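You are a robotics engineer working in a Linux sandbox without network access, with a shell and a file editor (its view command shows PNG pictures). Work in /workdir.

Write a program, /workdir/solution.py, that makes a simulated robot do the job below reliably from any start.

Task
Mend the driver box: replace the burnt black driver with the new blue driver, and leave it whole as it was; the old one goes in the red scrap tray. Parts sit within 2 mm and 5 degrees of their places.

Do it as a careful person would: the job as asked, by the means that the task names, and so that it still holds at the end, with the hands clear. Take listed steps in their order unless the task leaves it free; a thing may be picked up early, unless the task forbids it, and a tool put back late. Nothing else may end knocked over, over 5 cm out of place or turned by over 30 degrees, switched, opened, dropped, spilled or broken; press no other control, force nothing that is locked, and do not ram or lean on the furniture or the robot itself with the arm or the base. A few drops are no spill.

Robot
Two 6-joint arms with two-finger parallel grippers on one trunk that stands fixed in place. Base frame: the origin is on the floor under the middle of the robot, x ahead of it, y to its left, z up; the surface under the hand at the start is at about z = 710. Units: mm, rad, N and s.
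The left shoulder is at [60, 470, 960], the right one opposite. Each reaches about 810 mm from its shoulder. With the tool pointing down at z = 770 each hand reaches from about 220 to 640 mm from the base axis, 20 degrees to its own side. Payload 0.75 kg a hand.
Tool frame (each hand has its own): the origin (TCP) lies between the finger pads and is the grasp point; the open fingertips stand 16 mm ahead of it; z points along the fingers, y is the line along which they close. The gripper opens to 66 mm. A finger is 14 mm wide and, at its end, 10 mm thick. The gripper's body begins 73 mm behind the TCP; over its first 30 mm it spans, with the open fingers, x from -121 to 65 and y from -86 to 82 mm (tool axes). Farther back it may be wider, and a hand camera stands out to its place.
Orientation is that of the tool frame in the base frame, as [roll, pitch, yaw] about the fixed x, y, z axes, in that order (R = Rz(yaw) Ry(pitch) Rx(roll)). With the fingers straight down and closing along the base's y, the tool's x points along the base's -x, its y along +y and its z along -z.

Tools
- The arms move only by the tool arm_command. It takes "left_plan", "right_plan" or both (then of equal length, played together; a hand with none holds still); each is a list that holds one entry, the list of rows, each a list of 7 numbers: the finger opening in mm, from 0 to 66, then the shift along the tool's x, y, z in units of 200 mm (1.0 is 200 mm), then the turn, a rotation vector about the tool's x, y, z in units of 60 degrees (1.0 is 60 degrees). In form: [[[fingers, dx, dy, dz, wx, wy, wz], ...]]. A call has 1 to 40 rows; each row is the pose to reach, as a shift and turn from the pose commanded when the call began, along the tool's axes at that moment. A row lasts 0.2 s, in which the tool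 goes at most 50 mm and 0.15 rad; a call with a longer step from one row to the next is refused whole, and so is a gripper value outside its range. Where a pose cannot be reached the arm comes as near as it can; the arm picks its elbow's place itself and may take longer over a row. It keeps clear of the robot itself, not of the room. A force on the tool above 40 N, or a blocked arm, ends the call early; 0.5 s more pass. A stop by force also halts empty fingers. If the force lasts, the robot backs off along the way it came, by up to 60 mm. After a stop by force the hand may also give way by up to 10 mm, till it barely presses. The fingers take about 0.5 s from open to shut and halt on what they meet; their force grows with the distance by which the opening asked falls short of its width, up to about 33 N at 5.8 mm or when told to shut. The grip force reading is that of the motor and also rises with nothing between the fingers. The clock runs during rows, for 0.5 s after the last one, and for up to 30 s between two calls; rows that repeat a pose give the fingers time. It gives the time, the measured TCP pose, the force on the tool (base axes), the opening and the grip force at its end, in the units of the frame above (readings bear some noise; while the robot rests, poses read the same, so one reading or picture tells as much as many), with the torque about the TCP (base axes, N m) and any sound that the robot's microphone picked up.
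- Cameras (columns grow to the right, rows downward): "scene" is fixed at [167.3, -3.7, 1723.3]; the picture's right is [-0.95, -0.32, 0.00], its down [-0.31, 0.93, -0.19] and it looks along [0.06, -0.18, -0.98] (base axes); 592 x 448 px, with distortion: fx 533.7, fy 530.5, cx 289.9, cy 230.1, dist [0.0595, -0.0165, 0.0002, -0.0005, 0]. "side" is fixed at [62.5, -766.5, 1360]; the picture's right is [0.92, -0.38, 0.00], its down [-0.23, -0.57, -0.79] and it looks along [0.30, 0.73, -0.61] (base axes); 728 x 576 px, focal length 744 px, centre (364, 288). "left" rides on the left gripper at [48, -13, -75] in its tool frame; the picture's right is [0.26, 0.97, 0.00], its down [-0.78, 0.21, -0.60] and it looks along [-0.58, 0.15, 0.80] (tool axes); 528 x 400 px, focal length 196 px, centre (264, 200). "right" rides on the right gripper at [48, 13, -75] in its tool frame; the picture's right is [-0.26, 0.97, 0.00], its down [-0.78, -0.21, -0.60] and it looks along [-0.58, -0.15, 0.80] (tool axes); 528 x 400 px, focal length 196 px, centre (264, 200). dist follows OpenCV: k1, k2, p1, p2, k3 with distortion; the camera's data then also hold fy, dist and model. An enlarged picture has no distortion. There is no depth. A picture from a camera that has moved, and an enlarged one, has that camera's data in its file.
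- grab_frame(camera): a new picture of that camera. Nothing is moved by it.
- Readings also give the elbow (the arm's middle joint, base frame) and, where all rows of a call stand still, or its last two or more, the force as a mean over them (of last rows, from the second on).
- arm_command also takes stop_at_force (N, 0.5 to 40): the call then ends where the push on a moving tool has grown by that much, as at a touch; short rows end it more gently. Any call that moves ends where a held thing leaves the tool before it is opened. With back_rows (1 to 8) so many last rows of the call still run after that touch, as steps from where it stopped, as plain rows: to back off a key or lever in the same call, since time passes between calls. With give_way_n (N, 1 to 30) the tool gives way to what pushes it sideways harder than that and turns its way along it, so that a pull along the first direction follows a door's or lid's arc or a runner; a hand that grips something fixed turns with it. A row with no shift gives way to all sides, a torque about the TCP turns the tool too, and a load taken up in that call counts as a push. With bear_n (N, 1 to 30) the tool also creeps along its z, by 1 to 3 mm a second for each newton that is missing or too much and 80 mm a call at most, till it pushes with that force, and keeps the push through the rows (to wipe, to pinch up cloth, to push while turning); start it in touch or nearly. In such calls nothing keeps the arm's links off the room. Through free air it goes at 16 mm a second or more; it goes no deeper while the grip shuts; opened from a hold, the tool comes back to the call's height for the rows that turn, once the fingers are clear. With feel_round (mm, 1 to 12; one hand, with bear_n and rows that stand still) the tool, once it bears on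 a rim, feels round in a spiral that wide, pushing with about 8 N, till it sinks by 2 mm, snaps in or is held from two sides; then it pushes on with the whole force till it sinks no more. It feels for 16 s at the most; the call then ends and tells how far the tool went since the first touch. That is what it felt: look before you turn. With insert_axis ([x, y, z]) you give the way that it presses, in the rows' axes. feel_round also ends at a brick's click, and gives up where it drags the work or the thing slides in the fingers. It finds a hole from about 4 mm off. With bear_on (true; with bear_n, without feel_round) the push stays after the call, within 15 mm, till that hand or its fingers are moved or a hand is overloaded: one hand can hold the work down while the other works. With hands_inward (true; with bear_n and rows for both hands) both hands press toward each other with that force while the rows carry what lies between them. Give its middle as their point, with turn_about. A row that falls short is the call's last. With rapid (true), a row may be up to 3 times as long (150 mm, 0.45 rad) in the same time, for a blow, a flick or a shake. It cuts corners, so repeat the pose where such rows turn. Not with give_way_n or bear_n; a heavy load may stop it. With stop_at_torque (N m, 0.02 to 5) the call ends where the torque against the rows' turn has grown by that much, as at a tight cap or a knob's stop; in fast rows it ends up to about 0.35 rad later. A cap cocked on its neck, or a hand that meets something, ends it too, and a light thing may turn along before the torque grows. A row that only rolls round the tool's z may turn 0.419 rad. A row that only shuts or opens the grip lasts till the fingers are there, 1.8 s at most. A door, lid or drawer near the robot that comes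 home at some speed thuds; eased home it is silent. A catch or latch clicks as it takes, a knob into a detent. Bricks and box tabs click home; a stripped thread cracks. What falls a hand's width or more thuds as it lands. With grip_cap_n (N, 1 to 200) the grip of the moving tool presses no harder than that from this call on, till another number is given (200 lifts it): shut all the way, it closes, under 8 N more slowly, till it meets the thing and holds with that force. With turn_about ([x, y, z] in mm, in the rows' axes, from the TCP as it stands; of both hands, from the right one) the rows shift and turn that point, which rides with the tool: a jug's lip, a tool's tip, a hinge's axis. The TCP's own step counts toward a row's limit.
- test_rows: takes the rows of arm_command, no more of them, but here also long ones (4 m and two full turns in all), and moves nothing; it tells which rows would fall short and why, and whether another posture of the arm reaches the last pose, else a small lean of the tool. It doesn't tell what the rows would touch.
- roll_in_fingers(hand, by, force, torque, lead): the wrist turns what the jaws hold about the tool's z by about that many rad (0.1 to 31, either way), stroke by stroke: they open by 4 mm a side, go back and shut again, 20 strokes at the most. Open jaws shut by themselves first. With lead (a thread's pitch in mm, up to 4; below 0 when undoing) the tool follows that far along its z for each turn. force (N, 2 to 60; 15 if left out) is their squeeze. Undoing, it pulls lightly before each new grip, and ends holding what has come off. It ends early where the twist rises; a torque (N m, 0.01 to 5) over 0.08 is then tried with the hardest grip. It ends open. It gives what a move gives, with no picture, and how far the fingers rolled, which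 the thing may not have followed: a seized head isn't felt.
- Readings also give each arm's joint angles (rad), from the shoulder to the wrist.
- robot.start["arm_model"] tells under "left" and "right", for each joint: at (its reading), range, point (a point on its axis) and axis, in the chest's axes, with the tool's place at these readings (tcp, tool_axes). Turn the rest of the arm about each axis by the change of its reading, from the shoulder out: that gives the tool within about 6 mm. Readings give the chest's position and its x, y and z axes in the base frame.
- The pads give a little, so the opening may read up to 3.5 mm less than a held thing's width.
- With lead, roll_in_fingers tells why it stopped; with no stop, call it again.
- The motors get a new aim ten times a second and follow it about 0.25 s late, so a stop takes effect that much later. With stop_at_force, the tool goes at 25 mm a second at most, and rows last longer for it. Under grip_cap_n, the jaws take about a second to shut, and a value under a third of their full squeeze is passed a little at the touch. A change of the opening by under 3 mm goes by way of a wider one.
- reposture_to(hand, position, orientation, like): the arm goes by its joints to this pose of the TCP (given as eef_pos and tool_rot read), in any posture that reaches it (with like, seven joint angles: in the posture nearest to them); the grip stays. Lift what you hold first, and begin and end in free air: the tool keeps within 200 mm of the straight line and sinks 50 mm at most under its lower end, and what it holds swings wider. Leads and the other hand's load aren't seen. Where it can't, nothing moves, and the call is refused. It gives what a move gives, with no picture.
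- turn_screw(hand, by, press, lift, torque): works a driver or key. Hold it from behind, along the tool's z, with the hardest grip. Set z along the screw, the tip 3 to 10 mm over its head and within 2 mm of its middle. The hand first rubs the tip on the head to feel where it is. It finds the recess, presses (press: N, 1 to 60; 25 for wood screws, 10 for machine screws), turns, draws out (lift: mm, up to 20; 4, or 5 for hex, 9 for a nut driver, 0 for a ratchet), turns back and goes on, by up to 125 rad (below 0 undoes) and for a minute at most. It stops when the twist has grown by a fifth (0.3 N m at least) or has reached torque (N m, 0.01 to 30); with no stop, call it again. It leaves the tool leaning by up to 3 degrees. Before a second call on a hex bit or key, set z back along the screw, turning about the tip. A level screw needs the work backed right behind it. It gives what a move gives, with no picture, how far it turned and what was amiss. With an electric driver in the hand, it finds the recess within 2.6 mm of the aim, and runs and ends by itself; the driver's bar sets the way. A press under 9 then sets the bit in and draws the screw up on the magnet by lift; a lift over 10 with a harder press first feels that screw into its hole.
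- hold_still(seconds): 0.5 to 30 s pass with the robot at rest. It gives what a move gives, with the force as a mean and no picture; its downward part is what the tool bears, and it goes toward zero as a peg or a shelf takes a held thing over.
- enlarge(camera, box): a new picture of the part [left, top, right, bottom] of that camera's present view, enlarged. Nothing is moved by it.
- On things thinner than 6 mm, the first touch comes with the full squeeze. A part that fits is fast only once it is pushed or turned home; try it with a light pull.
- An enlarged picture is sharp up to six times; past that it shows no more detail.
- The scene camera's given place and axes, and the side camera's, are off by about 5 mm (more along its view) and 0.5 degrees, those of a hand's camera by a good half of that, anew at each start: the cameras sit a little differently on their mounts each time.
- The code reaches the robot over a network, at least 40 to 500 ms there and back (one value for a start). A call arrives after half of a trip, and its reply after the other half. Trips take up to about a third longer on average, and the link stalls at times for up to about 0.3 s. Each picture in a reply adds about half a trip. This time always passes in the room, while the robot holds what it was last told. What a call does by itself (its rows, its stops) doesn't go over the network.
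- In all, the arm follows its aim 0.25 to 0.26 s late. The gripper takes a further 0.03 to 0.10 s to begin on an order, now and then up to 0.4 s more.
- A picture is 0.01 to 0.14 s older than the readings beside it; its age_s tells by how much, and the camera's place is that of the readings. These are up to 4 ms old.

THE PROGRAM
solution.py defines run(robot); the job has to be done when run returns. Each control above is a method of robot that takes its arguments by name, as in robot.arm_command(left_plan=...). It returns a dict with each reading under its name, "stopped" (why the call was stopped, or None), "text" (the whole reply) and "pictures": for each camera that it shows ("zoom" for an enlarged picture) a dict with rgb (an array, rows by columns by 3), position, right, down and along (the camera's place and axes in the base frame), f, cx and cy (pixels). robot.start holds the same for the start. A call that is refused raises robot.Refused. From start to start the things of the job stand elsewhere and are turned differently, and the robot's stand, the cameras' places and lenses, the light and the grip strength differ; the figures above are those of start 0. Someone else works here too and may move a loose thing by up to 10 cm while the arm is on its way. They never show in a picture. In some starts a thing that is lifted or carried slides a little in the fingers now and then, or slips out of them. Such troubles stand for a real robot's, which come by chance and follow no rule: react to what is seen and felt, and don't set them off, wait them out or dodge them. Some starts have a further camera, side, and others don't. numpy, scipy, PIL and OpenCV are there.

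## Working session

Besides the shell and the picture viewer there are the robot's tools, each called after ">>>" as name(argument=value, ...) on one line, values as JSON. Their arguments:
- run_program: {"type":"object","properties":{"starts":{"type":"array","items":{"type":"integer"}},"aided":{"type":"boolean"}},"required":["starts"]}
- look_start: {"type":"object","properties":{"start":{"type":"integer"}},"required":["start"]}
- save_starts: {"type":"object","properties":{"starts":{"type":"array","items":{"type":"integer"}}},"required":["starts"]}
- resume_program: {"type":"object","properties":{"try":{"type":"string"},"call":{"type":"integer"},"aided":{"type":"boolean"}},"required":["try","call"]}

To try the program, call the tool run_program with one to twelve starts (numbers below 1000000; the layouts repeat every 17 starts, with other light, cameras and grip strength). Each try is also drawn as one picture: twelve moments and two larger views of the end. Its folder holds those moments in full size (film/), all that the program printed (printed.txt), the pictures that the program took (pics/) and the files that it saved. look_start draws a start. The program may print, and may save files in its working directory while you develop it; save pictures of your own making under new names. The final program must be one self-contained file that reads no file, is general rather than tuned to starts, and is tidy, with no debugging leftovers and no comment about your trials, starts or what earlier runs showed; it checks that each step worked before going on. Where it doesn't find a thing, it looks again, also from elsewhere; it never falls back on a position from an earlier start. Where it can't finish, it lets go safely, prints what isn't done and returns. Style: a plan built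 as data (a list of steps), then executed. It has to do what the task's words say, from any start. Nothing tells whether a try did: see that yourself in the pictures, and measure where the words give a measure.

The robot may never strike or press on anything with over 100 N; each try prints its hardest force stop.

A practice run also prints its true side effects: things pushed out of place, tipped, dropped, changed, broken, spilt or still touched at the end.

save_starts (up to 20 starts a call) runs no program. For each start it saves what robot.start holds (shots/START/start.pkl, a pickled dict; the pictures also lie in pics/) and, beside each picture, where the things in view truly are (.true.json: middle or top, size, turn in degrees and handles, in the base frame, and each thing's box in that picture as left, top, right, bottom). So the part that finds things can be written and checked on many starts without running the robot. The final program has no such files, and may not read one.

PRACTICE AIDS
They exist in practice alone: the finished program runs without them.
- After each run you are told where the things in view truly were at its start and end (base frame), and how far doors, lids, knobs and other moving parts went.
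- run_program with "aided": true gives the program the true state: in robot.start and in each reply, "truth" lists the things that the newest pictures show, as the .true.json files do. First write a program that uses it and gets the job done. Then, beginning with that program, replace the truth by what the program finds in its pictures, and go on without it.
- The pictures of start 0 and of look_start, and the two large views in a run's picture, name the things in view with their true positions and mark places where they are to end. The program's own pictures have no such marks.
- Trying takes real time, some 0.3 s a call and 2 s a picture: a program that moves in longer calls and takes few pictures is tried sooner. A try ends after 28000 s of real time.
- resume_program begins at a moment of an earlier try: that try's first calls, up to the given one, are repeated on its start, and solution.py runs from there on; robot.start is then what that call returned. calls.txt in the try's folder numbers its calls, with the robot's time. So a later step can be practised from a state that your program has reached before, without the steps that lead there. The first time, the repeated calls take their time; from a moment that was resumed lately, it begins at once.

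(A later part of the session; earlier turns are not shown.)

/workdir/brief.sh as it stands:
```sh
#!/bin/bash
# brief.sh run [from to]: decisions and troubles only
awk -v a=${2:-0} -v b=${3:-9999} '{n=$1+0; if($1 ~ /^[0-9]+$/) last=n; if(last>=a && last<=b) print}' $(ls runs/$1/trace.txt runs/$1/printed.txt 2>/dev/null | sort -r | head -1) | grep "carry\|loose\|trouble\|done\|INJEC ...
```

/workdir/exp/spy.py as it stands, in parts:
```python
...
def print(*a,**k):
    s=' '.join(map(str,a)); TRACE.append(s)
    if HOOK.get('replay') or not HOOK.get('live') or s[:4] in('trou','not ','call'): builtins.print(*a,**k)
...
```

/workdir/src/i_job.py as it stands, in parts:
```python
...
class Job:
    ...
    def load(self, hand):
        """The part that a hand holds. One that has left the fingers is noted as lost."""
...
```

```bash
cd /workdir; cat src/h_looking*; cat exp/spy.py exp/rp.py
```

```text
# ---------------------------------------------------------------- finding the things

ALL_ROUND = np.radians(np.arange(-180, 180, 6))
WHOLE_BENCH = (460, 0), (290, 430)
LOOSE, CLOSE, LEVEL = (12, 12, 12, 0.06, 0.06, 0.06), (5, 5, 2, 0.012, 0.012, 0.03), (12, 12, 2, 0.01, 0.01, 0.08)


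class FixedCamera:
    def __init__(self, robot, name):
        self.robot, self.name = robot, name
        self.view = View(robot.start["pictures"][name])

    def look(self, points=None):
        if points is not None:
            return View(enlarged(self.robot, self.name, self.view, points))
        view = View(self.robot.grab_frame(camera=self.name)["pictures"][self.name])
        view.earlier = self.view.rgb
        return view


def around(point, radius):
    return point + radius * np.vstack([np.eye(3), -np.eye(3)])


def on_level(T, z):
    return flat_pose(*T[:2, 3], z, yaw_of(T))


def level_by(hand, seen, true):
    """Set a hand's height and lean right by a thing whose own are known. Gives the thing's pose."""
    change = true @ inverse(seen)
    slide = (hand.pose - change @ hand.pose)[:3, 3] * (1, 1, 0)
    hand.correct(shifted(change, slide))
    return shifted(true, slide)


def likeliest(rated, count):
    """The best few of some pairs (rating, thing), without their ratings."""
    return [thing for _, thing in sorted(rated, key=lambda entry: -entry[0])[:count]]


def merit(fit):
    """The edge points that agree with the picture, less those that don't."""
    return fit.count * (2 - 1 / max(fit.share, 0.1))


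def fit_slotted(shape, T, views, reaches, leeway, others=(), pivot=None):
    """fit_shape for the hood, whose slots are easily taken for their neighbours: it is also tried by its outline
    alone, and then slid along slot by slot."""

    def fit(start, rounds, fitted=shape):
        return fit_shape(fitted, start, views, rounds, leeway, others, T, pivot)

    def slid(slots):
        """The best fit slid along the hood: its worth, less the more the farther it leaves the first pose."""
        there = fit_shape(shape, best.pose @ pose((0, 10 * slots, 0)), views, (1.5,), [1e-5] * 6, others)
        return merit(there) - 1.5 * ((inverse(T) @ there.pose)[1, 3] / leeway[1]) ** 2 - abs(slots), slots, there

    best = max(fit(T, reaches), fit(fit(T, reaches[:-1], OUTLINES[shape]).pose, reaches[-2:]), key=merit)
    for _ in range(3):
        _, slots, there = max(map(slid, range(-3, 4)), key=lambda entry: entry[0])
        if not slots or merit(there) < 50:
            break
        best = fit(there.pose, reaches[-3:])
    return best


def fit_box(bench, view, T, reaches, leeway, pivot=None):
    closed = bench.hood.plugged
    others = bench.bodies(bench.hood if closed else None)[1:]
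    fitting, shape = (fit_slotted, CLOSED_BOX) if closed else (fit_shape, box_shape(bench.slots))
    return fitting(shape, T, [view], reaches, leeway, others, pivot=pivot)


def find_box(bench, view, middle, reach, pivot=None):
    """Search a region for the box; None if it isn't there. Once its inside has been seen, it is taken to have
    turned little. A hand's view comes with the pivot about which that hand may lean otherwise than it reads."""
    either_way = "unknown" in bench.slots
    yaws = ALL_ROUND if either_way else yaw_of(bench.box) + ALL_ROUND[np.abs(ALL_ROUND) < 1.2]
    roughs = [T for _, T in find_pattern(BOX_PATTERN, view, BOARD_Z, middle, reach, yaws, bench.held(), 3, 6.0)]
    roughs += [] if bench.box is None else [bench.box]
    roughs += [T @ HALF_TURN for T in roughs if either_way]
    leeway, last = (LEVEL, ()) if pivot is None else (LOOSE, (1,))
    best = max((fit_box(bench, view, T, (16, 12, 8, 5, 3, 2) + last, leeway, pivot) for T in roughs), key=merit)
    if best.share < 0.6 or best.count < 30:
        return None
    if bench.box is not None and best.pose[:3, 0] @ bench.box[:3, 0] < 0:
        bench.turn_box_round()
    return best


def see_box(bench, hand, view, reaches=(8, 5, 3, 2, 1, 0.6)):
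    """Find the box from a hand, and set right whichever of the two is off. Gives the view as corrected.

    A hand that holds the hood sees too little of the box to search for it.
    """
    fingers, blinkered = hand.pose, bench.hood.hand is hand
    fit = fit_box(bench, view, bench.box, reaches, CLOSE if blinkered else LOOSE, fingers[:3, 3])
    if blinkered:
        fit = fit if fit.share > 0.55 and fit.count > 15 else None
    elif fit.share < 0.7 or fit.count < 60:
        view = hand.look()
        fit = find_box(bench, view, bench.box[:2, 3], (140, 140), fingers[:3, 3])
    if fit is None:
        raise Trouble("the box is not where it was")
    change = bench.box @ inverse(fit.pose)
    off = twist_between(fingers, change @ fingers)
    shift, yaw = (15, 0.07) if hand.bias.any() else (45, 0.18)
    if length(off[:2]) < shift and abs(off[5]) < yaw:
        hand.correct(change)
    else:
        bench.box = level_by(hand, fit.pose, on_level(fit.pose, BOARD_Z))
    return view.carried(hand.pose @ inverse(fingers))


def find_flat(bench, wanted, views, middle, reach, yaws=ALL_ROUND[:30]):
    """Where on the table a pattern is, by the view that shows it best; None if it is nowhere in the region."""
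    found = [find_pattern(wanted, view, TABLE_Z, middle, reach, yaws, bench.bodies())[0] for view in views]
    score, T = max(found, key=lambda entry: entry[0])
    return T if score > 0.35 else None


def bare_table(bench, view):
    """Spots near the box at which the view shows the plain table, which is what most of its surroundings show."""
    steps = np.arange(-350, 351, 35.0)
    spots = np.array([bench.box[:2, 3] + step for step in product(steps, steps)])
    spots = spots[spots[:, 0] > 215]
    angles = np.radians(range(0, 360, 45))
    ring_points = np.vstack([(0, 0), 30 * np.stack([np.cos(angles), np.sin(angles)], 1)])
    pixels = view.project(np.dstack([spots[:, None] + ring_points, np.full((len(spots), 9), TABLE_Z)]))[0]
    colours = np.log(view.sample(pixels, 1.0) + 10)
    shown = view.inside(pixels).all(1)
    near = shown & (np.linalg.norm(spots - bench.box[:2, 3], axis=1) < 230)
    bright = colours[near].reshape(-1, 3)
    excess = colours - np.median(bright[bright.mean(1) > np.median(bright.mean(1))], axis=0)
    light = excess.mean(-1)
    alike = (light > -0.5) & (np.abs(excess - light[..., None]).max(-1) < 0.075)
    return spots[shown & alike.all(1)]


def driver_spots(bench, part, view):
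    """Points at which a view may show a loose driver, on the table or on the box, with how sure each is."""
    return [(sure, point) for z in (TABLE_Z, BOARD_Z)
            for sure, point in small_spots(view, part.colours[0], z + 14, bench.bodies(part))
            if abs(bench.support(point) - z) < 10 and 150 < point[0] < 760 and abs(point[1]) < 520]


def rate_fits(bench, part, view, point, guesses, leeway, slides):
    """Fits of a driver that begin at the likeliest guesses, each with its quality (up to 2)."""
    others = bench.bodies(part)
    likeness = Likeness(view, point, 22, part.colours, others)
    rated = likeliest((likeness.rate(part.shape, T, slide) for T in guesses for slide in slides), 4 + len(guesses) // 100)
    fits = [fit_shape(part.shape, T, [view], (3, 2, 1.2, 0.8, 0.5), leeway, others) for T in rated]
    return [(likeness.rate(part.shape, fit.pose)[0] + fit.share, fit) for fit in fits]


def fit_driver(bench, part, view, point, guesses, leeway, slides=(None,)):
    quality, best = max(rate_fits(bench, part, view, point, guesses, leeway, slides), key=lambda entry: entry[0])
    return best.pose if quality > 1.1 and best.count > 15 else None


def driver_at(bench, part, view, point):
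    """The pose of a driver that lies flat or leans on something at a point of a close view; None if there is none."""
    z = bench.support(point)
    flat = [flat_pose(*point[:2], z, yaw) @ rest for yaw in np.radians(range(0, 360, 15)) for rest in part.rests]
    found = fit_driver(bench, part, view, point, flat, (6, 6, 2, 0.015, 0.015, 0.2), [UP])
    if found is None:
        raised_point = view.on_plane(view.project(point)[0], (z + 17) * UP, UP)
        leaning = [pose(raised_point, R) @ pose(-part.shape.middle) for R in Rotation.random(900, 0).as_matrix()]
        found = fit_driver(bench, part, view, point, leaning, (6, 6, 5, 0.2, 0.2, 0.2), [UP])
    return found


def find_driver(bench, part, camera, near, reach):
    """Look closely where a driver was last seen, then at each likely spot within reach of there."""

    def nearest_spots(view, point, within, count):
        return likeliest(((sure - length(spot - point) / reach, spot) for sure, spot in driver_spots(bench, part, view)
                          if length((spot - point)[:2]) < within), count)

    if part.pose is not None:
        view = camera.look(around(near, 42))
        slides = None, UP, near - view.eye
        found = fit_driver(bench, part, view, near, [part.pose], (6, 6, 5, 0.04, 0.04, 0.12), slides)
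        if found is not None:
            return found
    for point in nearest_spots(camera.look(), near, reach, 5):
        view = camera.look(around(point, 42))
        for spot in nearest_spots(view, point, 30, 2):
            found = driver_at(bench, part, view, spot)
            if found is not None:
                return found


def hood_at(bench, view, rough, rolls, reach):
    """Fits of the hood, in whichever of some ways it has rolled, to what a view shows within reach of a level pose."""
    steps = np.arange(-reach, reach + 1, 2)
    others, shifts = bench.bodies(bench.hood), np.array(list(product(steps, steps, [0])))

    def best_shift(T):
        contrast = edge_contrast(HOOD, T, view, shifts, 2.0, others)
        return contrast.max(), shifted(T, shifts[contrast.argmax()])

    rated = [max((best_shift(rough @ flat_pose(0, 0, 0, yaw) @ roll) for yaw in np.linspace(-0.16, 0.16, 9)),
                 key=lambda entry: entry[0]) for roll in rolls]
    return [fit_slotted(HOOD, T, [view], (8, 5, 3, 2, 1), (12, 12, 12, 0.15, 0.15, 0.1), others)
            for T in likeliest(rated, 5)]


def find_hood(bench, hood, camera, near, reach):
    """The pose of the loose hood; of its two likenesses the one nearer to the last."""
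    view, others, last = camera.look(), bench.bodies(hood), hood.last_pose

    def close_view(point):
        return view if isinstance(camera, Hand) else camera.look(around(point, 135))

    best = fit_slotted(HOOD, last, [close_view(near)], (12, 8, 5, 3, 2, 1), LOOSE, others)
    if best.share < 0.7 or best.count < 50:
        outlines = find_pattern(HOOD_PATTERN, view, TABLE_Z, near[:2], (reach, reach), ALL_ROUND[:30], others, 4)
        below = flat_pose(*near[:2], bench.support(near), np.arctan2(-last[0, 1], last[1, 1]))
        guesses = [(below, [inverse(below) @ last], 50)] + [(T, HOOD_ROLLS, 18) for score, T in outlines if score > 0.2]
        guesses += [(T, HOOD_ROLLS, 24) for T in (below, bench.box) if length(near[:2] - T[:2, 3]) < reach]
        for rough, rolls, within in guesses:
            fits = hood_at(bench, close_view(rough[:3, 3] + 40 * UP), rough, rolls, within)
            best = max([best] + [fit for fit in fits if fit.share > 0.68 and fit.count > 80], key=merit)
            if best.share > 0.8 and merit(best) > 150:
                break
    if best.share < (0.6 if hood.pose is not None else 0.68) or best.count < 40:
        return None
    return best.pose if np.diag(best.pose.T @ last)[:2] @ (0.3, 1) > 0 else best.pose @ HALF_TURN


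def find_loose(bench, part, camera, reach):
    """Look for a loose part within reach of where it last was, and note its pose. Tells whether it is there."""
    near = apply(part.last_pose, part.shape.middle)
    seen = (find_hood if part is bench.hood else find_driver)(bench, part, camera, near, reach)
    if seen is None:
        return False
    if not isinstance(camera, Hand):
        sunk = max(bench.support(corner) - corner[2] for corner in apply(seen, part.shape.corners))
        sight = camera.view.eye - seen[:3, 3]
        seen = shifted(seen, np.clip(sunk, 0, 30) * sight / sight[2])
    rest = max(part.rests, key=lambda rest: rest[2, :3] @ seen[2, :3])
    resting_pose = on_level(seen @ inverse(rest), bench.support(apply(seen, part.shape.middle))) @ rest
    if resting_pose[2, :3] @ seen[2, :3] > np.cos(0.07) and abs(resting_pose[2, 3] - seen[2, 3]) < 10:
        seen = level_by(camera, seen, resting_pose) if isinstance(camera, Hand) else resting_pose
    part.pose = part.last_pose = seen
    part.doubted = False
    return True


def see_hold(bench, part, view):
    """Measure how a part sits in the fingers, between which it may have slid and swung. Tells whether it could."""
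    fingers = part.hand.pose
    T, others = fingers @ part.hold, bench.bodies(part)
    if part is bench.hood:
        leeway = (3, 3, 4, 0.05, 0.05, 0.03)
        fits = [fit_slotted(HOOD, T, [view], (4, 2, 1, 0.6), leeway, others)]
        if fits[0].share < 0.75:
            fits += [fit_slotted(HOOD, fingers @ pose((0, 0, sunk), turn((0, swung, 0))) @ part.hold, [view],
                                 (8, 5, 3, 2, 1, 0.6), leeway, others) for sunk in (0, 6) for swung in (-0.15, 0, 0.15)]
        best = max(fits, key=merit)
        seen = best.pose if best.share > 0.55 and best.count > 60 else None
    else:
        point, leeway = apply(T, part.shape.middle), (2, 2, 2, 0.05, 0.05, 0.05)
        seen = fit_driver(bench, part, view, point, [T], leeway)
        if seen is None:
            slips = product((-4, -2, 0, 2, 4), (-3, 0, 3, 6, 9), np.radians(range(-36, 37, 9)))
            guesses = [fingers @ pose((x, 0, z + 11), turn((0, swung, 0))) @ pose((0, 0, -11)) @ part.hold
                       for x, z, swung in slips]
            seen = fit_driver(bench, part, view, point, guesses, leeway)
    if seen is not None:
        part.hold = inverse(fingers) @ seen
    return seen is not None


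def see_slots(bench, hand):
    """Tell which way round the open box stands, by its yellow marks, and which driver is the burnt one."""
    view = see_box(bench, hand, hand.look())
    full = box_shape(("good",) * 4)
    likeness = Likeness(view, bench.box[:3, 3], 80, (YELLOW,))
    if likeness.rate(full, bench.box @ HALF_TURN)[0] > likeness.rate(full, bench.box)[0]:
        bench.turn_box_round()
        view = see_box(bench, hand, view)
    seats = [pose((0, y, SEAT_Z)) for y in SLOTS]
    blue = [Likeness(view, apply(bench.box @ seat, NEW_DRIVER.middle), 16, (BLUE,)).rate(NEW_DRIVER, bench.box @ seat)[0]
            for seat in seats]
    least, *others = np.argsort(blue)
    if blue[least] > 0.4 * blue[others[0]] or blue[others[0]] < 0.2:
        raise Trouble("it is not clear which driver is the burnt one")
    bench.slots = tuple(None if k == least else "good" for k in range(4))
    bench.burnt.home = bench.spare.home = seats[least]
    bench.burnt.plugged = True




# ---- dev instrumentation
import pickle,time
np.set_printoptions(precision=2,suppress=True,linewidth=200)
LOG=[]; HOOK={}; TRACE=[]
import builtins
def print(*a,**k):
    s=' '.join(map(str,a)); TRACE.append(s)
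    if HOOK.get('replay') or not HOOK.get('live') or s[:4] in('trou','not ','call'): builtins.print(*a,**k)
class Spy:
    def __init__(s,r): s.r=r; s.start=r.start; s.Refused=r.Refused; s.n=0; s.t=0; s.inject=None; s.fake=False; s.truth=r.start.get('truth'); LOG.append(('start',(INJECT,STEPS),dict(r.start)))
    def __getattr__(s,k):
        f=getattr(s.r,k)
        def g(**kw):
            s.n+=1
            if k=='arm_command' and s.inject is not None:
                rows=list(kw.values())[0][0]; i=int(s.inject*(len(rows)-4)); print('   INJECT at row',i,'of',len(rows)); s.inject=None
                for r in rows[i:i+3]: r[0]=66.0
                rows[i+3:]=[[0.0]+rows[i+2][1:]]*3; s.fake=True
            try: o=f(**kw)
            except s.Refused as e: LOG.append((k,kw,str(e))); raise
            if s.fake: o=dict(o,stopped='lost it (injected)'); s.fake=False
            LOG.append((k,kw,dict(o))); s.t=o.get('time_s',s.t)
            if 'truth' in o: s.truth=o['truth']
            h=[l for l in o['text'].splitlines() if l.startswith('heard')]
            if h or o['stopped']: print('   [%d] %s %s'%(s.n,h,o['stopped']))
            return o
        return g
def tw(t): return '[%.1f %.1f %.1f | %.1f %.1f %.1f]'%(*t[:3],*np.degrees(t[3:]))
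def ps(T): return 'None' if T is None else '(%.0f %.0f %.0f y%.0f t%.0f)'%(*T[:3,3],np.degrees(yaw_of(T)),np.degrees(np.arccos(np.clip(T[2,2],-1,1))))
def instrument(robot):
    G=globals()
    def say(*a): print('  %3d %5.1f'%(robot.n,robot.t),*a)
    def wrap(name,after,owner=None):
        f=getattr(owner,name) if owner else G[name]
        def g(*a,**k):
            o=f(*a,**k); after(o,*a,**k)
            if name in HOOK: HOOK[name](robot.n,o,*a,**k)
            return o
        setattr(owner,name,g) if owner else G.__setitem__(name,g)
    def tr(n): return [(t['centre'],t['yaw']+90,t['tilt']) for t in (robot.truth or []) if t['name']==n and 'centre' in t and not(n=='blue driver' and t['centre'][2]>760 and t['centre'][2]<770)]
    wrap('fit_box',lambda o,b,v,T,*a,**k: say('box fit %.2f %d'%(o.share,o.count),tw(twist_between(T,o.pose))))
    wrap('fit_shape',lambda o,sh,T,v,r,*a,**k: r==(1.5,1,.6,.6) and say('finger fit %.2f %d'%(o.share,o.count)))
    wrap('push',lambda o,h,G,f: say('push',f,'miss',tw(twist_between(G,h.pose)),'w %.1f Fz %.1f'%(h.width,h.upthrust)),Hand)
    wrap('fit_slotted',lambda o,sh,T,v,r,l,*a,**k: sh is HOOD and l[3]<.1 and say('hood fit %.2f %d'%(o.share,o.count),tw(twist_between(T,o.pose))))
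    wrap('find_pattern',lambda o,w,*a,**k: say('pattern',[n for n in G if G[n] is w][0],[('%.2f'%s,ps(T)) for s,T in o]))
    wrap('rate_fits',lambda o,*a,**k: say('driver fits',['%.2f+%.2f n%d %s'%(q-f.share,f.share,f.count,ps(f.pose)) for q,f in o]))
    wrap('find_loose',lambda o,b,p,c,r: say('loose',p.name,getattr(c,'side',None) or c.name,o,ps(p.pose),tr({'h':'white slotted hood','b':'burnt black driver','n':'blue driver'}[p.name[0]])))
    wrap('see_hold',lambda o,b,p,v: say('hold',o,tw(twist_between(np.eye(4),p.grasp.pose@p.hold))))
    wrap('plan_carry',lambda c,b,h,p,*a: say('carry',p.name,c.hand.side,'grasp',ps(c.grasp.pose),'firm',c.grasp.firm,'to',ps(c.place),c.final))
    wrap('offset',lambda o,j,p: say('offset',tw(o)),Job)
    wrap('find_fingers',lambda o,h: say('fingers',h.side,h.fingers[:3,3]),Hand)
    wrap('correct',lambda o,h,c: say('bias',h.side,tw(h.bias)),Hand)
    wrap('move',lambda o,h,*P,**k: say('move',h.side[0],len(P),ps(P[-1]),'miss',tw(twist_between(P[-1],h.pose)),'w %.1f Fz %.1f'%(h.width,h.upthrust)),Hand)
    wrap('see_slots',lambda o,b,h: say('slots',b.slots))
    wrap('bare_table',lambda o,b,v: say('table spots',len(o)))
    wrap('hood_at',lambda o,b,v,T,r,w: say('hood_at',ps(T),['%.2f n%d %s'%(f.share,f.count,ps(f.pose)) for f in o]))
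    rng=np.random.default_rng(int(abs(sum(robot.start['left_eef_pos']))*1000)); count={}; go=Job.go
    def go2(j,hand,goal,opening=None):
        p=j.load(hand)
        if p and p.name in INJECT:
            key=(p.name,STEP[0]); count[key]=count.get(key,0)+1
            if count[key]==1 and INJECT[p.name][0]=='edge':
                way=plan_way(j.bench,hand,goal,p,opening); dense=[T for A,B in zip([hand.pose]+way,way) for T in between(A,B,3,.05)]
                inn=[np.all(np.abs(apply(inverse(j.bench.box)@T@p.hold,p.shape.middle)[:2])<np.add((55,100),INJECT[p.name][1])) for T in dense]
                k=[i for i in range(len(inn)-1) if inn[i]!=inn[i+1]]
                if k:
                    print('   INJECT at edge'); hand.move(*dense[:k[0]:8],dense[k[0]]); hand.send([hand.aim]*3,OPEN); hand.send([hand.aim]*3,SHUT); j.load(hand)
            elif count[key]==1 and not HOOK.get('replay'): robot.inject=rng.uniform(*INJECT[p.name])
        return go(j,hand,goal,opening)
    Job.go=go2
    def mark(f,w):
        def g(j): STEP[0]=w; return f(j)
        return g
    PLAN[:]=[(w,mark(f,w)) for k,(w,f) in enumerate(PLAN) if k in STEPS]
STEP=[None]; INJECT={}; STEPS=range(7)
_run=run
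def run(robot):
    HOOK['live']=1; robot=Spy(robot); instrument(robot); t0=time.time()
    try: _run(robot)
    finally:
        print('calls',robot.n,'pics',sum(k in('enlarge','grab_frame') for k,_,_ in LOG),'robot time',robot.t,'real %.0f cpu %.0f'%(time.time()-t0,time.process_time()))
        if not HOOK.get('replay'): pickle.dump(LOG,open('log.pkl','wb')); open('trace.txt','w').write('\n'.join(TRACE)+'\n')
# replay: exec this, set HOOK[...] then replay('runs/x')
import glob,sys
for f in sorted(glob.glob('/workdir/src/[a-z]_*.py'))+['/workdir/exp/spy.py']: exec(open(f).read())
_s=open('/workdir/exp/pm.py').read(); exec(_s[_s.index('def draw'):])
class End(BaseException): pass
class Replay:
    class Refused(Exception): pass
    def __init__(s,d,stop): s.L=pickle.load(open(d+'/log.pkl','rb')); s.start=s.L[0][2]; s.i=0; s.stop=stop
    def __getattr__(s,k):
        def g(**kw):
            s.i+=1
            if s.i>=min(len(s.L),s.stop+1): raise End('end')
            n,a,o=s.L[s.i]
            if n!=k or a.get('camera')!=kw.get('camera') or set(a)!=set(kw): raise End('diverged at %d: %s vs %s'%(s.i,n,k))
            if isinstance(o,str): raise s.Refused(o)
            return o
        return g
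def replay(d,stop=10**6):
    HOOK['replay']=True
    global INJECT,STEPS
    R=Replay(d,stop); INJECT,STEPS=R.L[0][1] or (({'hood':('edge',-8)},(0,1)) if '/019' in d else (INJECT,STEPS))
    try: run(R)
    except End as e: print(e)
```

```bash
cd /workdir; ./brief.sh 020_start108 | head -40; python - <<'E'
import pickle,numpy as np
L=pickle.load(open('runs/020_start108/log.pkl','rb'))
print(L[0][2]['arm_model']['left']['range'])
seen=set()
for i,(k,a,o) in enumerate(L):
    if k=='arm_command' and not isinstance(o,str):
        for l in o['text'].splitlines():
            key=l.split(':')[0][:25]
            if key not in seen:
                seen.add(key); print(i,l[:300])
E
```

```text
19  49.7 loose new driver scene True (538 246 721 y-88 t100) [([548.0, 242.0, 718.0], 92.0, 100)]
done: find the box, the trays and the new driver
19  49.7 carry hood left grasp (0 3 34 y-90 t165) firm True to (354 184 710 y-30 t0) True
[26] ['heard: pop'] None
32  75.1 carry hood left grasp (0 2 34 y-90 t165) firm True to (354 184 710 y-30 t0) True
40  93.2 loose hood left True (355 182 710 y-30 t0) [([351.0, 178.0, 727.0], -30.0, 0)]
done: take the hood off and set it down
done: find the burnt driver
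42  97.6 carry burnt driver right grasp (-4 0 29 y-0 t150) firm True to (410 -155 714 y-30 t0) True
[53] ['heard: pop'] None
54 125.9 carry burnt driver right grasp (-4 0 29 y-0 t150) firm True to (410 -155 714 y-30 t0) True
62 138.4 loose burnt driver right True (410 -153 714 y-31 t0) [([405.0, -159.0, 726.0], -32.0, 0)]
done: put the burnt driver in the scrap tray
62 138.4 carry new driver left grasp (-0 -10 3 y90 t60) firm False to (523 174 721 y-30 t100) False
65 152.5 loose new driver left True (538 247 721 y-88 t100) [([548.0, 242.0, 718.0], 92.0, 100)]
67 154.5 loose new driver left True (537 247 721 y-88 t100) [([548.0, 242.0, 718.0], 92.0, 100)]
72 160.9 carry new driver left grasp (1 -12 3 y98 t65) firm False to (523 174 721 y-30 t100) False
80 174.1 loose new driver left True (522 172 721 y-30 t100) [([526.0, 181.0, 718.0], 150.0, 100)]
80 174.1 carry new driver left grasp (1 -11 28 y90 t135) firm False to (424 184 710 y120 t0) False
82 184.8 loose new driver left True (528 175 721 y-32 t100) [([526.0, 181.0, 718.0], 150.0, 100)]
84 186.6 loose new driver left True (528 175 721 y-32 t100) [([526.0, 181.0, 718.0], 150.0, 100)]
trouble: the fingers shut to 0 mm, which is not on the new driver
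98 205.2 loose new driver scene True (522 175 721 y-30 t100) [([526.0, 181.0, 718.0], 150.0, 100)]
108 223.4 carry new driver left grasp (1 -13 25 y-90 t120) firm False to (564 148 710 y180 t0) False
trouble: the left arm refuses: -7.580109036058539 is not a number from -7.5 to 7.5
trouble: the left arm refuses: -7.580109036058539 is not a number from -7.5 to 7.5
trouble: the left arm refuses: -7.580109036058539 is not a number from -7.5 to 7.5
trouble: the left arm refuses: -7.580109036058539 is not a number from -7.5 to 7.5
trouble: the left arm refuses: -7.580109036058539 is not a number from -7.5 to 7.5
trouble: the left arm refuses: -7.580109036058539 is not a number from -7.5 to 7.5
trouble: the left arm refuses: -7.580109036058539 is not a number from -7.5 to 7.5
trouble: the left arm refuses: -7.580109036058539 is not a number from -7.5 to 7.5
trouble: the left arm refuses: -7.580109036058539 is not a number from -7.5 to 7.5
trouble: the left arm refuses: -7.580109036058539 is not a number from -7.5 to 7.5
trouble: the left arm refuses: -7.580109036058539 is not a number from -7.5 to 7.5
trouble: the left arm refuses: -7.580109036058539 is not a number from -7.5 to 7.5
trouble: the left arm refuses: -7.580109036058539 is not a number from -7.5 to 7.5
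trouble: the left arm refuses: -7.580109036058539 is not a number from -7.5 to 7.5
trouble: the left arm refuses: -7.580109036058539 is not a number from -7.5 to 7.5
trouble: the left arm refuses: -7.580109036058539 is not a number from -7.5 to 7.5
[[-3.05433, 3.05433], [-1.81514, 1.22173], [0.0, 0.0], [0.03491, 3.10669], [-3.05433, 3.05433], [-1.8326, 2.19911], [-3.05433, 3.05433]]
2 time_s: 7.8
2 left_eef_pos: [304.2, 334.9, 1019.0]
2 left_tool_rot: [3.138, 0.454, 2.269]
2 left_ft_force: [2.8, -0.5, 2.2]
2 left_mean force: [3.59, -1.31, 1.46]
2 left_wrist_torque: [-0.01, 0.09, -0.02]
2 left_grip_width: 66.0
2 left_grip_force: 0.0
2 left_joint angles: [0.353, -0.515, 0.0, 2.26, 0.255, 1.012, -0.613]
2 left_elbow: [-29.4, 505.1, 1250.4]
2 right_eef_pos: [329.4, -130.4, 1039.2]
2 right_tool_rot: [-3.129, -0.005, -3.14]
2 right_ft_force: [0.5, -0.3, -0.7]
2 right_mean force: [0.2, 0.09, 0.25]
2 right_wrist_torque: [0.08, 0.0, 0.03]
2 right_grip_width: 65.8
2 right_grip_force: 0.1
2 right_joint angles: [0.901, 0.265, 0.0, 1.288, -0.002, 1.602, 0.899]
2 right_elbow: [145.2, -364.4, 1237.7]
2 left joints allow a turn about the tool's z of: [2.443, -3.665]
2 chest position: [0.1, -0.1, 959.8]
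2 chest axes: [[1.0, 0.0, 0.0], [0.0, 1.0, 0.0], [0.0, 0.0, 1.0]]
5 right joints allow a turn about the tool's z of: [3.665, -2.269]
26 heard: pop
83 left hand out of reach, approached as far as the arm can: row 3 (row 3: joint 2 at its end (1 is at the shoulder); short by 11.0 mm and 0.017 rad)
```

```bash
cd /workdir; cat src/b_vision*
```

```text
# ---------------------------------------------------------------- pictures and the fitting of shapes

NOTHING, YELLOW, BLUE, RED, GREEN, WHITE, SHADE, DARK, METAL, HOLE, SCREEN, BUSY = range(12)


def ramp(value, low, high):
    return np.clip((value - low) / (high - low), 0.0, 1.0)


def colour_shares(rgb):
    """How yellow, blue, red and green each pixel is (0 to 1), indexed by material in the last axis."""
    r, g, b = np.moveaxis(rgb, -1, 0)
    top = np.maximum(np.maximum(r, g), b) + 12.0
    shares = np.zeros(rgb.shape[:-1] + (GREEN + 1,), np.float32)
    shares[..., YELLOW] = ramp((np.minimum(r, g) - b) / top, 0.12, 0.45) * ramp((r - g) / top, -0.25, -0.08)
    shares[..., BLUE] = ramp((b - r) / top, 0.15, 0.40) * ramp((b - g) / top, 0.02, 0.15)
    shares[..., RED] = ramp((r - g) / top, 0.20, 0.42) * ramp((g - b) / top, 0.35, 0.18)
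    shares[..., GREEN] = ramp((g - r) / top, 0.06, 0.25) * ramp((g - b) / top, 0.0, 0.10)
    return shares


class View:
    """A picture with its camera."""

    def __init__(self, picture):
        self.rgb = picture["rgb"].astype(np.float32)
        self.size = np.array(self.rgb.shape[1::-1], float)
        self.eye = np.array(picture["position"], float)
        left, _, right = np.linalg.svd(np.array([picture[k] for k in ("right", "down", "along")], float))
        self.axes = left @ right
        self.focal = np.array([picture["f"], picture.get("fy", picture["f"])], float)
        self.centre = np.array([picture["cx"], picture["cy"]], float)
        self.radial = np.array(picture.get("dist", np.zeros(5)), float)[[0, 1, 4]]
        self.blurred = {}
        self.screens = []
        self.earlier = None

    @property
    def frame(self):
        return pose(self.eye, self.axes.T)

    def carried(self, T):
        """The same picture with its camera moved by T."""
        view = copy(self)
        view.eye, view.axes = apply(T, self.eye), self.axes @ T[:3, :3].T
        view.screens = [(shape, T @ place) for shape, place in self.screens]
        return view

    def tint(self, colour):
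        """How much (0 to 1) of a colour each pixel has.

        DARK stands for grey that is darker than its surroundings, BUSY for whatever is neither plain nor the
        same as in an earlier picture.
        """
        light = cv2.GaussianBlur(self.rgb.max(-1), (0, 0), 0.7) + 4.0
        if colour == BUSY:
            spread = cv2.morphologyEx(np.log(light + 8), cv2.MORPH_GRADIENT, np.ones((5, 5)))
            if self.earlier is not None:
                change = cv2.GaussianBlur(np.log((self.rgb + 12) / (self.earlier + 12)), (0, 0), 1.0)
                spread = np.minimum(spread, 2 * cv2.dilate(np.abs(change).max(-1), np.ones((5, 5))) - 0.04)
            return ramp(spread, 0.07, 0.3)
        shares = colour_shares(self.rgb)
        if colour != DARK:
            return shares[..., colour]
        width = 2 * int(min(60, 0.05 * self.focal[0])) + 1
        around = cv2.blur(cv2.morphologyEx(light, cv2.MORPH_CLOSE, np.ones((2 * width + 1,) * 2)), (width, width))
        return ramp(light / around, 0.7, 0.45) * (1 - shares.max(-1))

    def unhidden(self, bodies=(), above=-np.inf, colours=()):
        """1 for each pixel that shows neither the camera's own fingers nor what the bodies have above a height or
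        in one of the colours."""
        columns, rows = np.meshgrid(*(np.arange(2.0, n, 4.0) for n in self.size))
        rays = self.rays(np.stack([columns.ravel(), rows.ravel()], 1))
        free = np.ones(len(rays), np.float32)
        for group, lowest in ((self.screens, -np.inf), (list(bodies), above)):
            if group:
                depth, material, _ = cast_all(group, self.eye, rays)
                high = self.eye[2] + np.minimum(depth, 1e5) * rays[:, 2] > lowest
                free[np.isfinite(depth) & (high | np.isin(material, colours))] = 0
        return cv2.resize(free.reshape(rows.shape), self.rgb.shape[1::-1], interpolation=cv2.INTER_LINEAR).round()

    def stretch(self, xy):
        r2 = (xy ** 2).sum(-1, keepdims=True)
        return 1 + r2 * (self.radial[0] + r2 * (self.radial[1] + r2 * self.radial[2]))

    def project(self, points):
        local = (np.asarray(points, float) - self.eye) @ self.axes.T
        depth = np.maximum(local[..., 2], 1e-3)
        xy = np.clip(local[..., :2] / depth[..., None], -8, 8)
        return xy * self.stretch(np.clip(xy, -0.9, 0.9)) * self.focal + self.centre, depth

    def rays(self, pixels):
        """Directions whose multiples by a depth lead from the eye to what the pixels show."""
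        xy = seen = (np.asarray(pixels, float) - self.centre) / self.focal
        for _ in range(4 if self.radial.any() else 0):
            xy = seen / self.stretch(xy)
        return xy @ self.axes[:2] + self.axes[2]

    def on_plane(self, pixel, point, normal):
        ray = self.rays(pixel)
        return self.eye + ray * ((point - self.eye) @ normal) / (ray @ normal)

    def inside(self, pixels, margin=0.0):
        return np.all((pixels >= margin) & (pixels <= self.size - margin), -1)

    def sample(self, pixels, blur=0.0):
        blur = round(2 * blur) / 2
        if blur not in self.blurred:
            self.blurred[blur] = cv2.GaussianBlur(self.rgb, (0, 0), blur) if blur else self.rgb
        return sample_image(self.blurred[blur], pixels)


def sample_image(image, pixels):
    grid = (pixels.reshape(-1, 2) - 0.5).astype(np.float32)
    padded = np.zeros((-(-len(grid) // 512) * 512, 2), np.float32)
    padded[:len(grid)] = grid
    values = cv2.remap(image, padded.reshape(-1, 512, 2), None, cv2.INTER_LINEAR, borderMode=cv2.BORDER_REPLICATE)
    return values.reshape(len(padded), -1)[:len(grid)].reshape(pixels.shape[:-1] + image.shape[2:])


class Shape:
    """Blocks (x0, x1, y0, y1, z0, z1, material, traced) and convex hulls (corners, material, traced edges).

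    Points along the traced edges are looked for in pictures; the rest only hides what lies behind it.
    """

    def __init__(self, blocks=(), hulls=(), spacing=1.0):
        self.blocks = list(blocks)
        table = np.array([b[:7] for b in self.blocks], float).reshape(-1, 7)
        self.low, self.high = table[:, 0:6:2], table[:, 1:6:2]
        self.materials = table[:, 6].astype(int)
        self.hulls = [(np.unique(ConvexHull(c).equations.round(6), axis=0), m) for c, m, _ in hulls]
        lines = [line for b in self.blocks if b[7] for line in block_edges(b)]
        lines += [(c[i], c[j]) for c, _, edges in hulls for i, j in edges]
        corners = np.vstack([self.low, self.high] + [c for c, _, _ in hulls])
        self.corners = np.array(list(product(*zip(corners.min(0), corners.max(0)))))
        self.middle = self.corners.mean(0)
        self.lines = np.array(lines, float).reshape(-1, 2, 3)
        spans = self.lines[:, 1] - self.lines[:, 0]
        counts = np.maximum(1, np.round(np.linalg.norm(spans, axis=1) / spacing)).astype(int)
        self.line_of = np.repeat(np.arange(len(counts)), counts)
        self.place_on_line = np.arange(counts.sum()) - np.repeat(np.cumsum(counts) - counts, counts)
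        self.share = (self.place_on_line + 0.5) / counts[self.line_of]
        self.points = self.lines[self.line_of, 0] + self.share[:, None] * spans[self.line_of]
        self.steps = (spans / counts[:, None])[self.line_of]

    def cast(self, T, eye, rays):
        """Depth, material and face number of the first surface along each ray."""
        start = apply(inverse(T), eye).astype(np.float32)
        rays = (rays @ T[:3, :3]).astype(np.float32)
        rays[np.abs(rays) < 1e-7] = 1e-7
        each = np.arange(len(rays))
        depth = np.full(len(rays), np.inf)
        material, face = np.zeros(len(rays), int), np.zeros(len(rays), int)
        if self.blocks:
            entries, leave = [], np.inf
            for k in range(3):
                a = (self.low[:, k] - start[k]).astype(np.float32) / rays[:, k, None]
                b = (self.high[:, k] - start[k]).astype(np.float32) / rays[:, k, None]
                entries.append(np.minimum(a, b))
                leave = np.minimum(leave, np.maximum(a, b))
            enter = np.maximum(np.maximum(entries[0], entries[1]), entries[2])
            enter[(enter > leave) | (enter < 0)] = np.inf
            first = enter.argmin(1)
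            depth = enter[each, first].astype(float)
            hit = np.isfinite(depth)
            material = self.materials[first] * hit
            face = (1 + np.argmax([e[each, first] for e in entries], 0)) * hit
        for planes, stuff in self.hulls:
            slope = rays @ planes[:, :3].T
            crossing = -(planes[:, :3] @ start + planes[:, 3]) / np.where(np.abs(slope) < 1e-9, 1e-9, slope)
            entering = np.where(slope < 0, crossing, -np.inf)
            enter = entering.max(1)
            hit = (enter <= np.where(slope >= 0, crossing, np.inf).min(1)) & (enter > 0) & (enter < depth)
            depth[hit], material[hit], face[hit] = enter[hit], stuff, 4 + entering.argmax(1)[hit]
        return depth, material, face


def block_edges(block):
    spans = [block[0:2], block[2:4], block[4:6]]
    if spans[2][1] - spans[2][0] < 0.2:
        spans[2] = spans[2][1:]
    for axis in range(3):
        if len(spans[axis]) == 2:
            for rest in product(*(spans[k] for k in range(3) if k != axis)):
                yield [rest[:axis] + (end,) + rest[axis:] for end in spans[axis]]


def cast_all(bodies, eye, rays):
    depth, material, face = bodies[0][0].cast(bodies[0][1], eye, rays)
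    for shape, T in bodies[1:]:
        d, m, f = shape.cast(T, eye, rays)
        nearer = d < depth
        depth[nearer], material[nearer], face[nearer] = d[nearer], m[nearer], f[nearer]
    return depth, material, face


Edges = namedtuple("Edges", "view index normals behind ahead")
Match = namedtuple("Match", "view index normals pixels weights expected")
Fit = namedtuple("Fit", "pose share count")


def visible_edges(shape, T, view, others, creases=True):
    """The shape's edge points that the view shows clearly, with the materials on their two sides.

    Creases, the edges within one material, are easily mistaken for one another from afar.
    """
    points = apply(T, shape.points)
    pixels, depth = view.project(points)
    along = view.project(points + 0.1 * shape.steps @ T[:3, :3].T)[0] - pixels
    pitch = 10 * np.linalg.norm(along, axis=1) + 1e-6
    every = np.ceil(4.0 / pitch).astype(int)
    index = np.flatnonzero(view.inside(pixels, 4) & (depth > 15) & (shape.place_on_line % every == every // 2))
    pixels, depth = pixels[index], depth[index]
    normals = along[index, ::-1] * (-10, 10) / pitch[index, None]
    probes = pixels + np.array([-1.8, -0.3, 0.3, 1.8])[:, None, None] * normals
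    hits = cast_all([(shape, T)] + view.screens + list(others), view.eye, view.rays(probes.reshape(-1, 2)))
    far, material, face = (h.reshape(4, -1) for h in hits)
    far = np.minimum(far, 1e5)
    label = material * 64 + face
    slack = 0.4 + 2.5 * depth / view.focal[0]
    clear = (label[0] == label[1]) & (label[2] == label[3]) & (label[1] != label[2])
    clear &= np.abs(np.minimum(far[1], far[2]) - depth) < slack
    clear &= (material[1] != SCREEN) & (material[2] != SCREEN)
    clear &= (material[1] != material[2]) | (np.isin(material[1], (BLUE, WHITE)) & creases)
    clear &= np.isin(material[1:3], (NOTHING, METAL)).sum(0) < 2
    return Edges(view, index[clear], normals[clear], material[1][clear], material[2][clear])


BRIGHTNESS = np.array([0, 1, 0, 0, 0, 2, 0, -2, 0, -1, 0])


def brightness_order(behind, ahead):
    """1 where the material ahead is the brighter one, -1 where it is the darker, 0 where it may be either."""
    either = np.isin(behind, (NOTHING, WHITE)) & np.isin(ahead, (NOTHING, WHITE))
    return np.sign(BRIGHTNESS[ahead] - BRIGHTNESS[behind]) * ~(either | (behind == SHADE) | (ahead == SHADE))


def edge_scores(profiles, behind, ahead):
    """How well each place along a colour profile passes from the one material to the other."""
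    shares = colour_shares(profiles)
    light = np.log(np.dstack([profiles.mean(-1), profiles[..., ::2]]) + 12.0)
    rise, red_rise, blue_rise = np.moveaxis(light[:, 4:] - light[:, :-4], -1, 0)
    total, terms = np.zeros(rise.shape), np.zeros(len(rise))
    for material, sign in ((behind, -1), (ahead, 1)):
        tinted = (material >= YELLOW) & (material <= GREEN) & (behind != ahead)
        own = shares[np.arange(len(shares)), :, np.where(tinted, material, 0)]
        total += sign * (own[:, 4:] - own[:, :-4])
        terms += tinted
    order = brightness_order(behind, ahead)
    total += np.tanh(2.5 * order[:, None] * rise)
    terms += order != 0
    plain = terms == 0
    change = np.where(behind[:, None] == BLUE, 3 * np.abs(rise), 8 * np.hypot(rise, 2 * (red_rise - blue_rise)))
    total[plain] = 0.6 * np.tanh(change[plain])
    return total / np.maximum(terms, 1)[:, None]


def edge_contrast(shape, T, view, shifts, width, others=()):
    """For each shift of a pose, how far the steps in brightness across the shape's edges stand out from chance."""
    edges = visible_edges(shape, T, view, others)
    if not len(edges.index):
        return np.zeros(len(shifts))
    pixels, depth = view.project(apply(T, shape.points[edges.index]) + shifts[:, None])
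    step = max(1.0, width * view.focal[0] / np.median(depth))
    behind, ahead = (view.sample(pixels + k * step * edges.normals, step / 2).mean(-1) + 12 for k in (-1, 1))
    order, rise = brightness_order(edges.behind, edges.ahead), np.tanh(2 * np.log(ahead / behind))
    return (np.where(order, order * rise, np.abs(rise)) * view.inside(pixels)).sum(1) / np.sqrt(len(order))


def match_edges(shape, T, edges, reach):
    """Look for each edge point across its edge, up to reach (mm) away."""
    view = edges.view
    pixels, depth = view.project(apply(T, shape.points[edges.index]))
    radius = np.maximum(2.5, reach * view.focal[0] / depth)
    step = float(np.clip(np.median(radius) / 10, 0.8, 4.0))
    half = int(min(24, np.ceil(radius.max() / step))) + 2
    offsets = step * np.arange(-half, half + 1)
    line = pixels[:, None] + offsets[:, None] * edges.normals[:, None]
    aside = step * edges.normals[:, None, ::-1] * (1.3, -1.3)
    blur = 0.5 * step if step > 1 else 0.0
    profiles = sum(view.sample(line + k * aside, blur) for k in (-1, 0, 1)) / 3
    slope = np.linalg.norm(profiles[:, 2:] - profiles[:, :-2], axis=-1)
    peak = (slope[:, 1:-1] >= slope[:, :-2]) & (slope[:, 1:-1] > slope[:, 2:]) & (slope[:, 1:-1] > 3)
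    distance = np.abs(offsets[2:-2]) / radius[:, None]
    score = edge_scores(profiles, edges.behind, edges.ahead)
    rated = score * peak * (distance <= 1) * (1 - 0.5 * distance ** 2) * view.inside(line[:, 2:-2], 2)
    each, best = np.arange(len(rated)), rated.argmax(1)
    a, b, c = (slope[each, best + k] for k in range(3))
    found = offsets[best + 2] + step * np.clip(0.5 * (c - a) / np.maximum(2 * b - a - c, 1e-6), -0.5, 0.5)
    good = rated[each, best] > 0.12
    pixels = pixels + found[:, None] * edges.normals
    weights = np.minimum(1.0, 1.5 * score[each, best]) / step ** 2
    return Match(view, edges.index[good], edges.normals[good], pixels[good], weights[good], len(good))


def edge_errors(points, match):
    pixels, depth = match.view.project(points)
    return ((pixels - match.pixels) * match.normals).sum(1), depth


def fit_shape(shape, T, views, reaches, leeway, others=(), prior=None, pivot=None):
    """Move a shape till its edges lie on the pictures' edges.

    reaches: the search distances (mm) of the rounds. leeway: the shift (mm) and the turn about the pivot (rad)
    by which the pose may differ from the prior one. others: (shape, pose) pairs that may hide it or lie behind it.
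    """
    prior = T if prior is None else prior
    centre = shape.middle if pivot is None else apply(inverse(prior), pivot)
    stiffness = np.diag(1.0 / np.asarray(leeway, float) ** 2)
    probe = np.array([0.05] * 3 + [5e-4] * 3)
    agreeing = expected = 0
    for reach in reaches:
        edges = [e for e in (visible_edges(shape, T, v, others, reach <= 1) for v in views) if len(e.index)]
        matches = [match_edges(shape, T, e, reach) for e in edges]
        expected = sum(m.expected for m in matches)
        for scale in (0.6, 0.4, 0.3, 0.25, 0.2):
            about = apply(T, centre)
            moved = [nudged(T, twist, about) for twist in np.diag(probe)]
            normal, pull, agreeing = stiffness.copy(), stiffness @ twist_between(T, prior, centre), 0
            for m in matches:
                local = shape.points[m.index]
                error, depth = edge_errors(apply(T, local), m)
                slopes = np.stack([edge_errors(apply(M, local), m)[0] - error for M in moved], 1) / probe
                per_mm = m.view.focal[0] / depth
                width = np.maximum(0.6, scale * reach * per_mm)
                weights = m.weights / (1 + (error / width) ** 2) ** 2 / (1 + (0.15 * per_mm) ** 2)
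                normal += slopes.T @ (slopes * weights[:, None])
                pull -= slopes.T @ (weights * error)
                agreeing += int((np.abs(error) < np.maximum(0.9, 0.25 * per_mm)).sum())
            T = nudged(T, np.linalg.solve(normal, pull), about)
    return Fit(T, agreeing / max(expected, 1), agreeing)


Pattern = namedtuple("Pattern", "colour points plain")


def pattern(colour, coloured, plain, spacing=12.0):
    """Strokes (strings of points) on a thing that have a colour, and strokes on or by it that lack it."""
    groups = []
    for strokes in (coloured, plain):
        legs = [(a, b) for stroke in strokes for a, b in zip(np.array(stroke, float), np.array(stroke[1:], float))]
        groups.append(np.vstack([np.linspace(a, b, int(length(b - a) / spacing) + 1, False) for a, b in legs]))
    return Pattern(colour, np.vstack(groups), np.repeat((0, 1), [len(group) for group in groups]))


def find_pattern(wanted, view, z, middle, reach, yaws, hidden_by=(), count=1, cell=5.0):
    """The best places (score up to 1, pose) for a pattern that stands at the height z within reach of middle."""
    margin = int(np.linalg.norm(wanted.points[:, :2], axis=1).max() / cell) + 2
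    xs, ys = (m + cell * np.arange(-int(r / cell) - margin, int(r / cell) + margin + 1) for m, r in zip(middle, reach))
    grid = np.stack(np.meshgrid(xs, ys, [0.0], indexing="ij"), -1)[:, :, 0]
    free = view.unhidden(hidden_by, z + wanted.points[:, 2].min())
    layers = np.dstack([view.tint(wanted.colour) * free, free])
    heights, level_of = np.unique(np.round(wanted.points[:, 2] / 7) * 7, return_inverse=True)
    maps = []
    for height in heights:
        pixels, depth = view.project(grid + (0, 0, z + height))
        shown = np.float32(view.inside(pixels) & (depth > 20))[..., None]
        maps.append(cv2.GaussianBlur(sample_image(layers, pixels) * shown, (0, 0), 0.8))
    nx, ny = len(xs) - 2 * margin, len(ys) - 2 * margin
    scores = np.zeros((len(yaws), nx, ny), np.float32)
    for score, yaw in zip(scores, yaws):
        cells = np.round(apply(flat_pose(0, 0, 0, yaw), wanted.points)[:, :2] / cell).astype(int) + margin
        sums = np.zeros((2, nx, ny, 2), np.float32)
        for (i, j), level, plain in zip(cells, level_of, wanted.plain):
            sums[plain] += maps[level][i:i + nx, j:j + ny]
        tinted, seen = np.moveaxis(sums / np.bincount(wanted.plain)[:, None, None, None], -1, 0)
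        score += (tinted[0] / (seen[0] + 0.01) - tinted[1] / (seen[1] + 0.01)) * np.sqrt(seen.min(0))
    found = []
    for _ in range(count):
        k, i, j = np.unravel_index(scores.argmax(), scores.shape)
        found.append((float(scores[k, i, j]), flat_pose(xs[margin + i], ys[margin + j], z, yaws[k])))
        scores[:, max(0, i - margin // 2):i + margin // 2, max(0, j - margin // 2):j + margin // 2] = -1
    return found


def small_spots(view, colour, z, hidden_by=()):
    """Where (at the height z) the view shows a patch of a colour that is as large as a driver, and how surely."""
    tint = view.tint(colour) * view.unhidden(hidden_by, z + 2, [colour])
    patches = cv2.morphologyEx((tint > 0.3).astype(np.uint8), cv2.MORPH_CLOSE, np.ones((3, 3), np.uint8))
    count, labels, _, middles = cv2.connectedComponentsWithStats(patches)
    amounts = np.bincount(labels.ravel(), tint.ravel(), count)
    spots = []
    for middle, amount in zip(middles[1:] + 0.5, amounts[1:]):
        point = view.on_plane(middle, z * UP, UP)
        depth = view.project(point)[1]
        area = amount * depth ** 3 / length(point - view.eye) / view.focal.prod()
        if depth > 20 and 15 < area < 1100:
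            spots.append((min(1.0, area / 120), point))
    return spots


class Likeness:
    """Compares the colours about a point of a view with those that a shape would show there."""

    def __init__(self, view, point, radius, colours, hidden_by=()):
        middle, depth = view.project(point)
        steps = np.linspace(-1, 1, 36) * radius * view.focal[0] / depth
        self.view, self.colours = view, colours
        self.pixels = middle + np.stack(np.meshgrid(steps, steps), -1).reshape(-1, 2)
        self.rays = view.rays(self.pixels)
        free = view.unhidden(hidden_by, point[2] + 2, colours)
        layers = np.dstack([view.tint(colour) for colour in colours] + [free])
        layers[..., :-1] *= layers[..., -1:]
        self.layers = cv2.GaussianBlur(layers, (0, 0), max(0.5, 0.3 * (steps[1] - steps[0])))

    def sample(self, pixels):
        return sample_image(self.layers, pixels) * self.view.inside(pixels)[:, None]

    def rate(self, shape, T, slide=None):
        """The overlap (0 to 1) of the colours, and the pose. Given the normal of a plane as slide, the shape is
        first shifted in that plane till the middles of the first colour match."""
        material = shape.cast(T, self.view.eye, self.rays)[1]
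        drawn = material[:, None] == np.array(self.colours)
        seen = self.sample(self.pixels)
        if slide is not None and drawn[:, 0].any() and seen[:, 0].sum() > 1:
            shift = np.average(self.pixels, 0, seen[:, 0]) - self.pixels[drawn[:, 0]].mean(0)
            seen = self.sample(self.pixels + shift)
            middle = apply(T, shape.middle)
            T = shifted(T, self.view.on_plane(self.view.project(middle)[0] + shift, middle, slide) - middle)
        counted = material != SCREEN
        drawn, seen = (drawn * seen[:, -1:])[counted], seen[counted, :-1]
        common, either = np.minimum(drawn, seen).sum(0), np.maximum(drawn, seen).sum(0)
        return float(np.average(common / (either + 3), weights=np.sqrt(either + 1))), T
```

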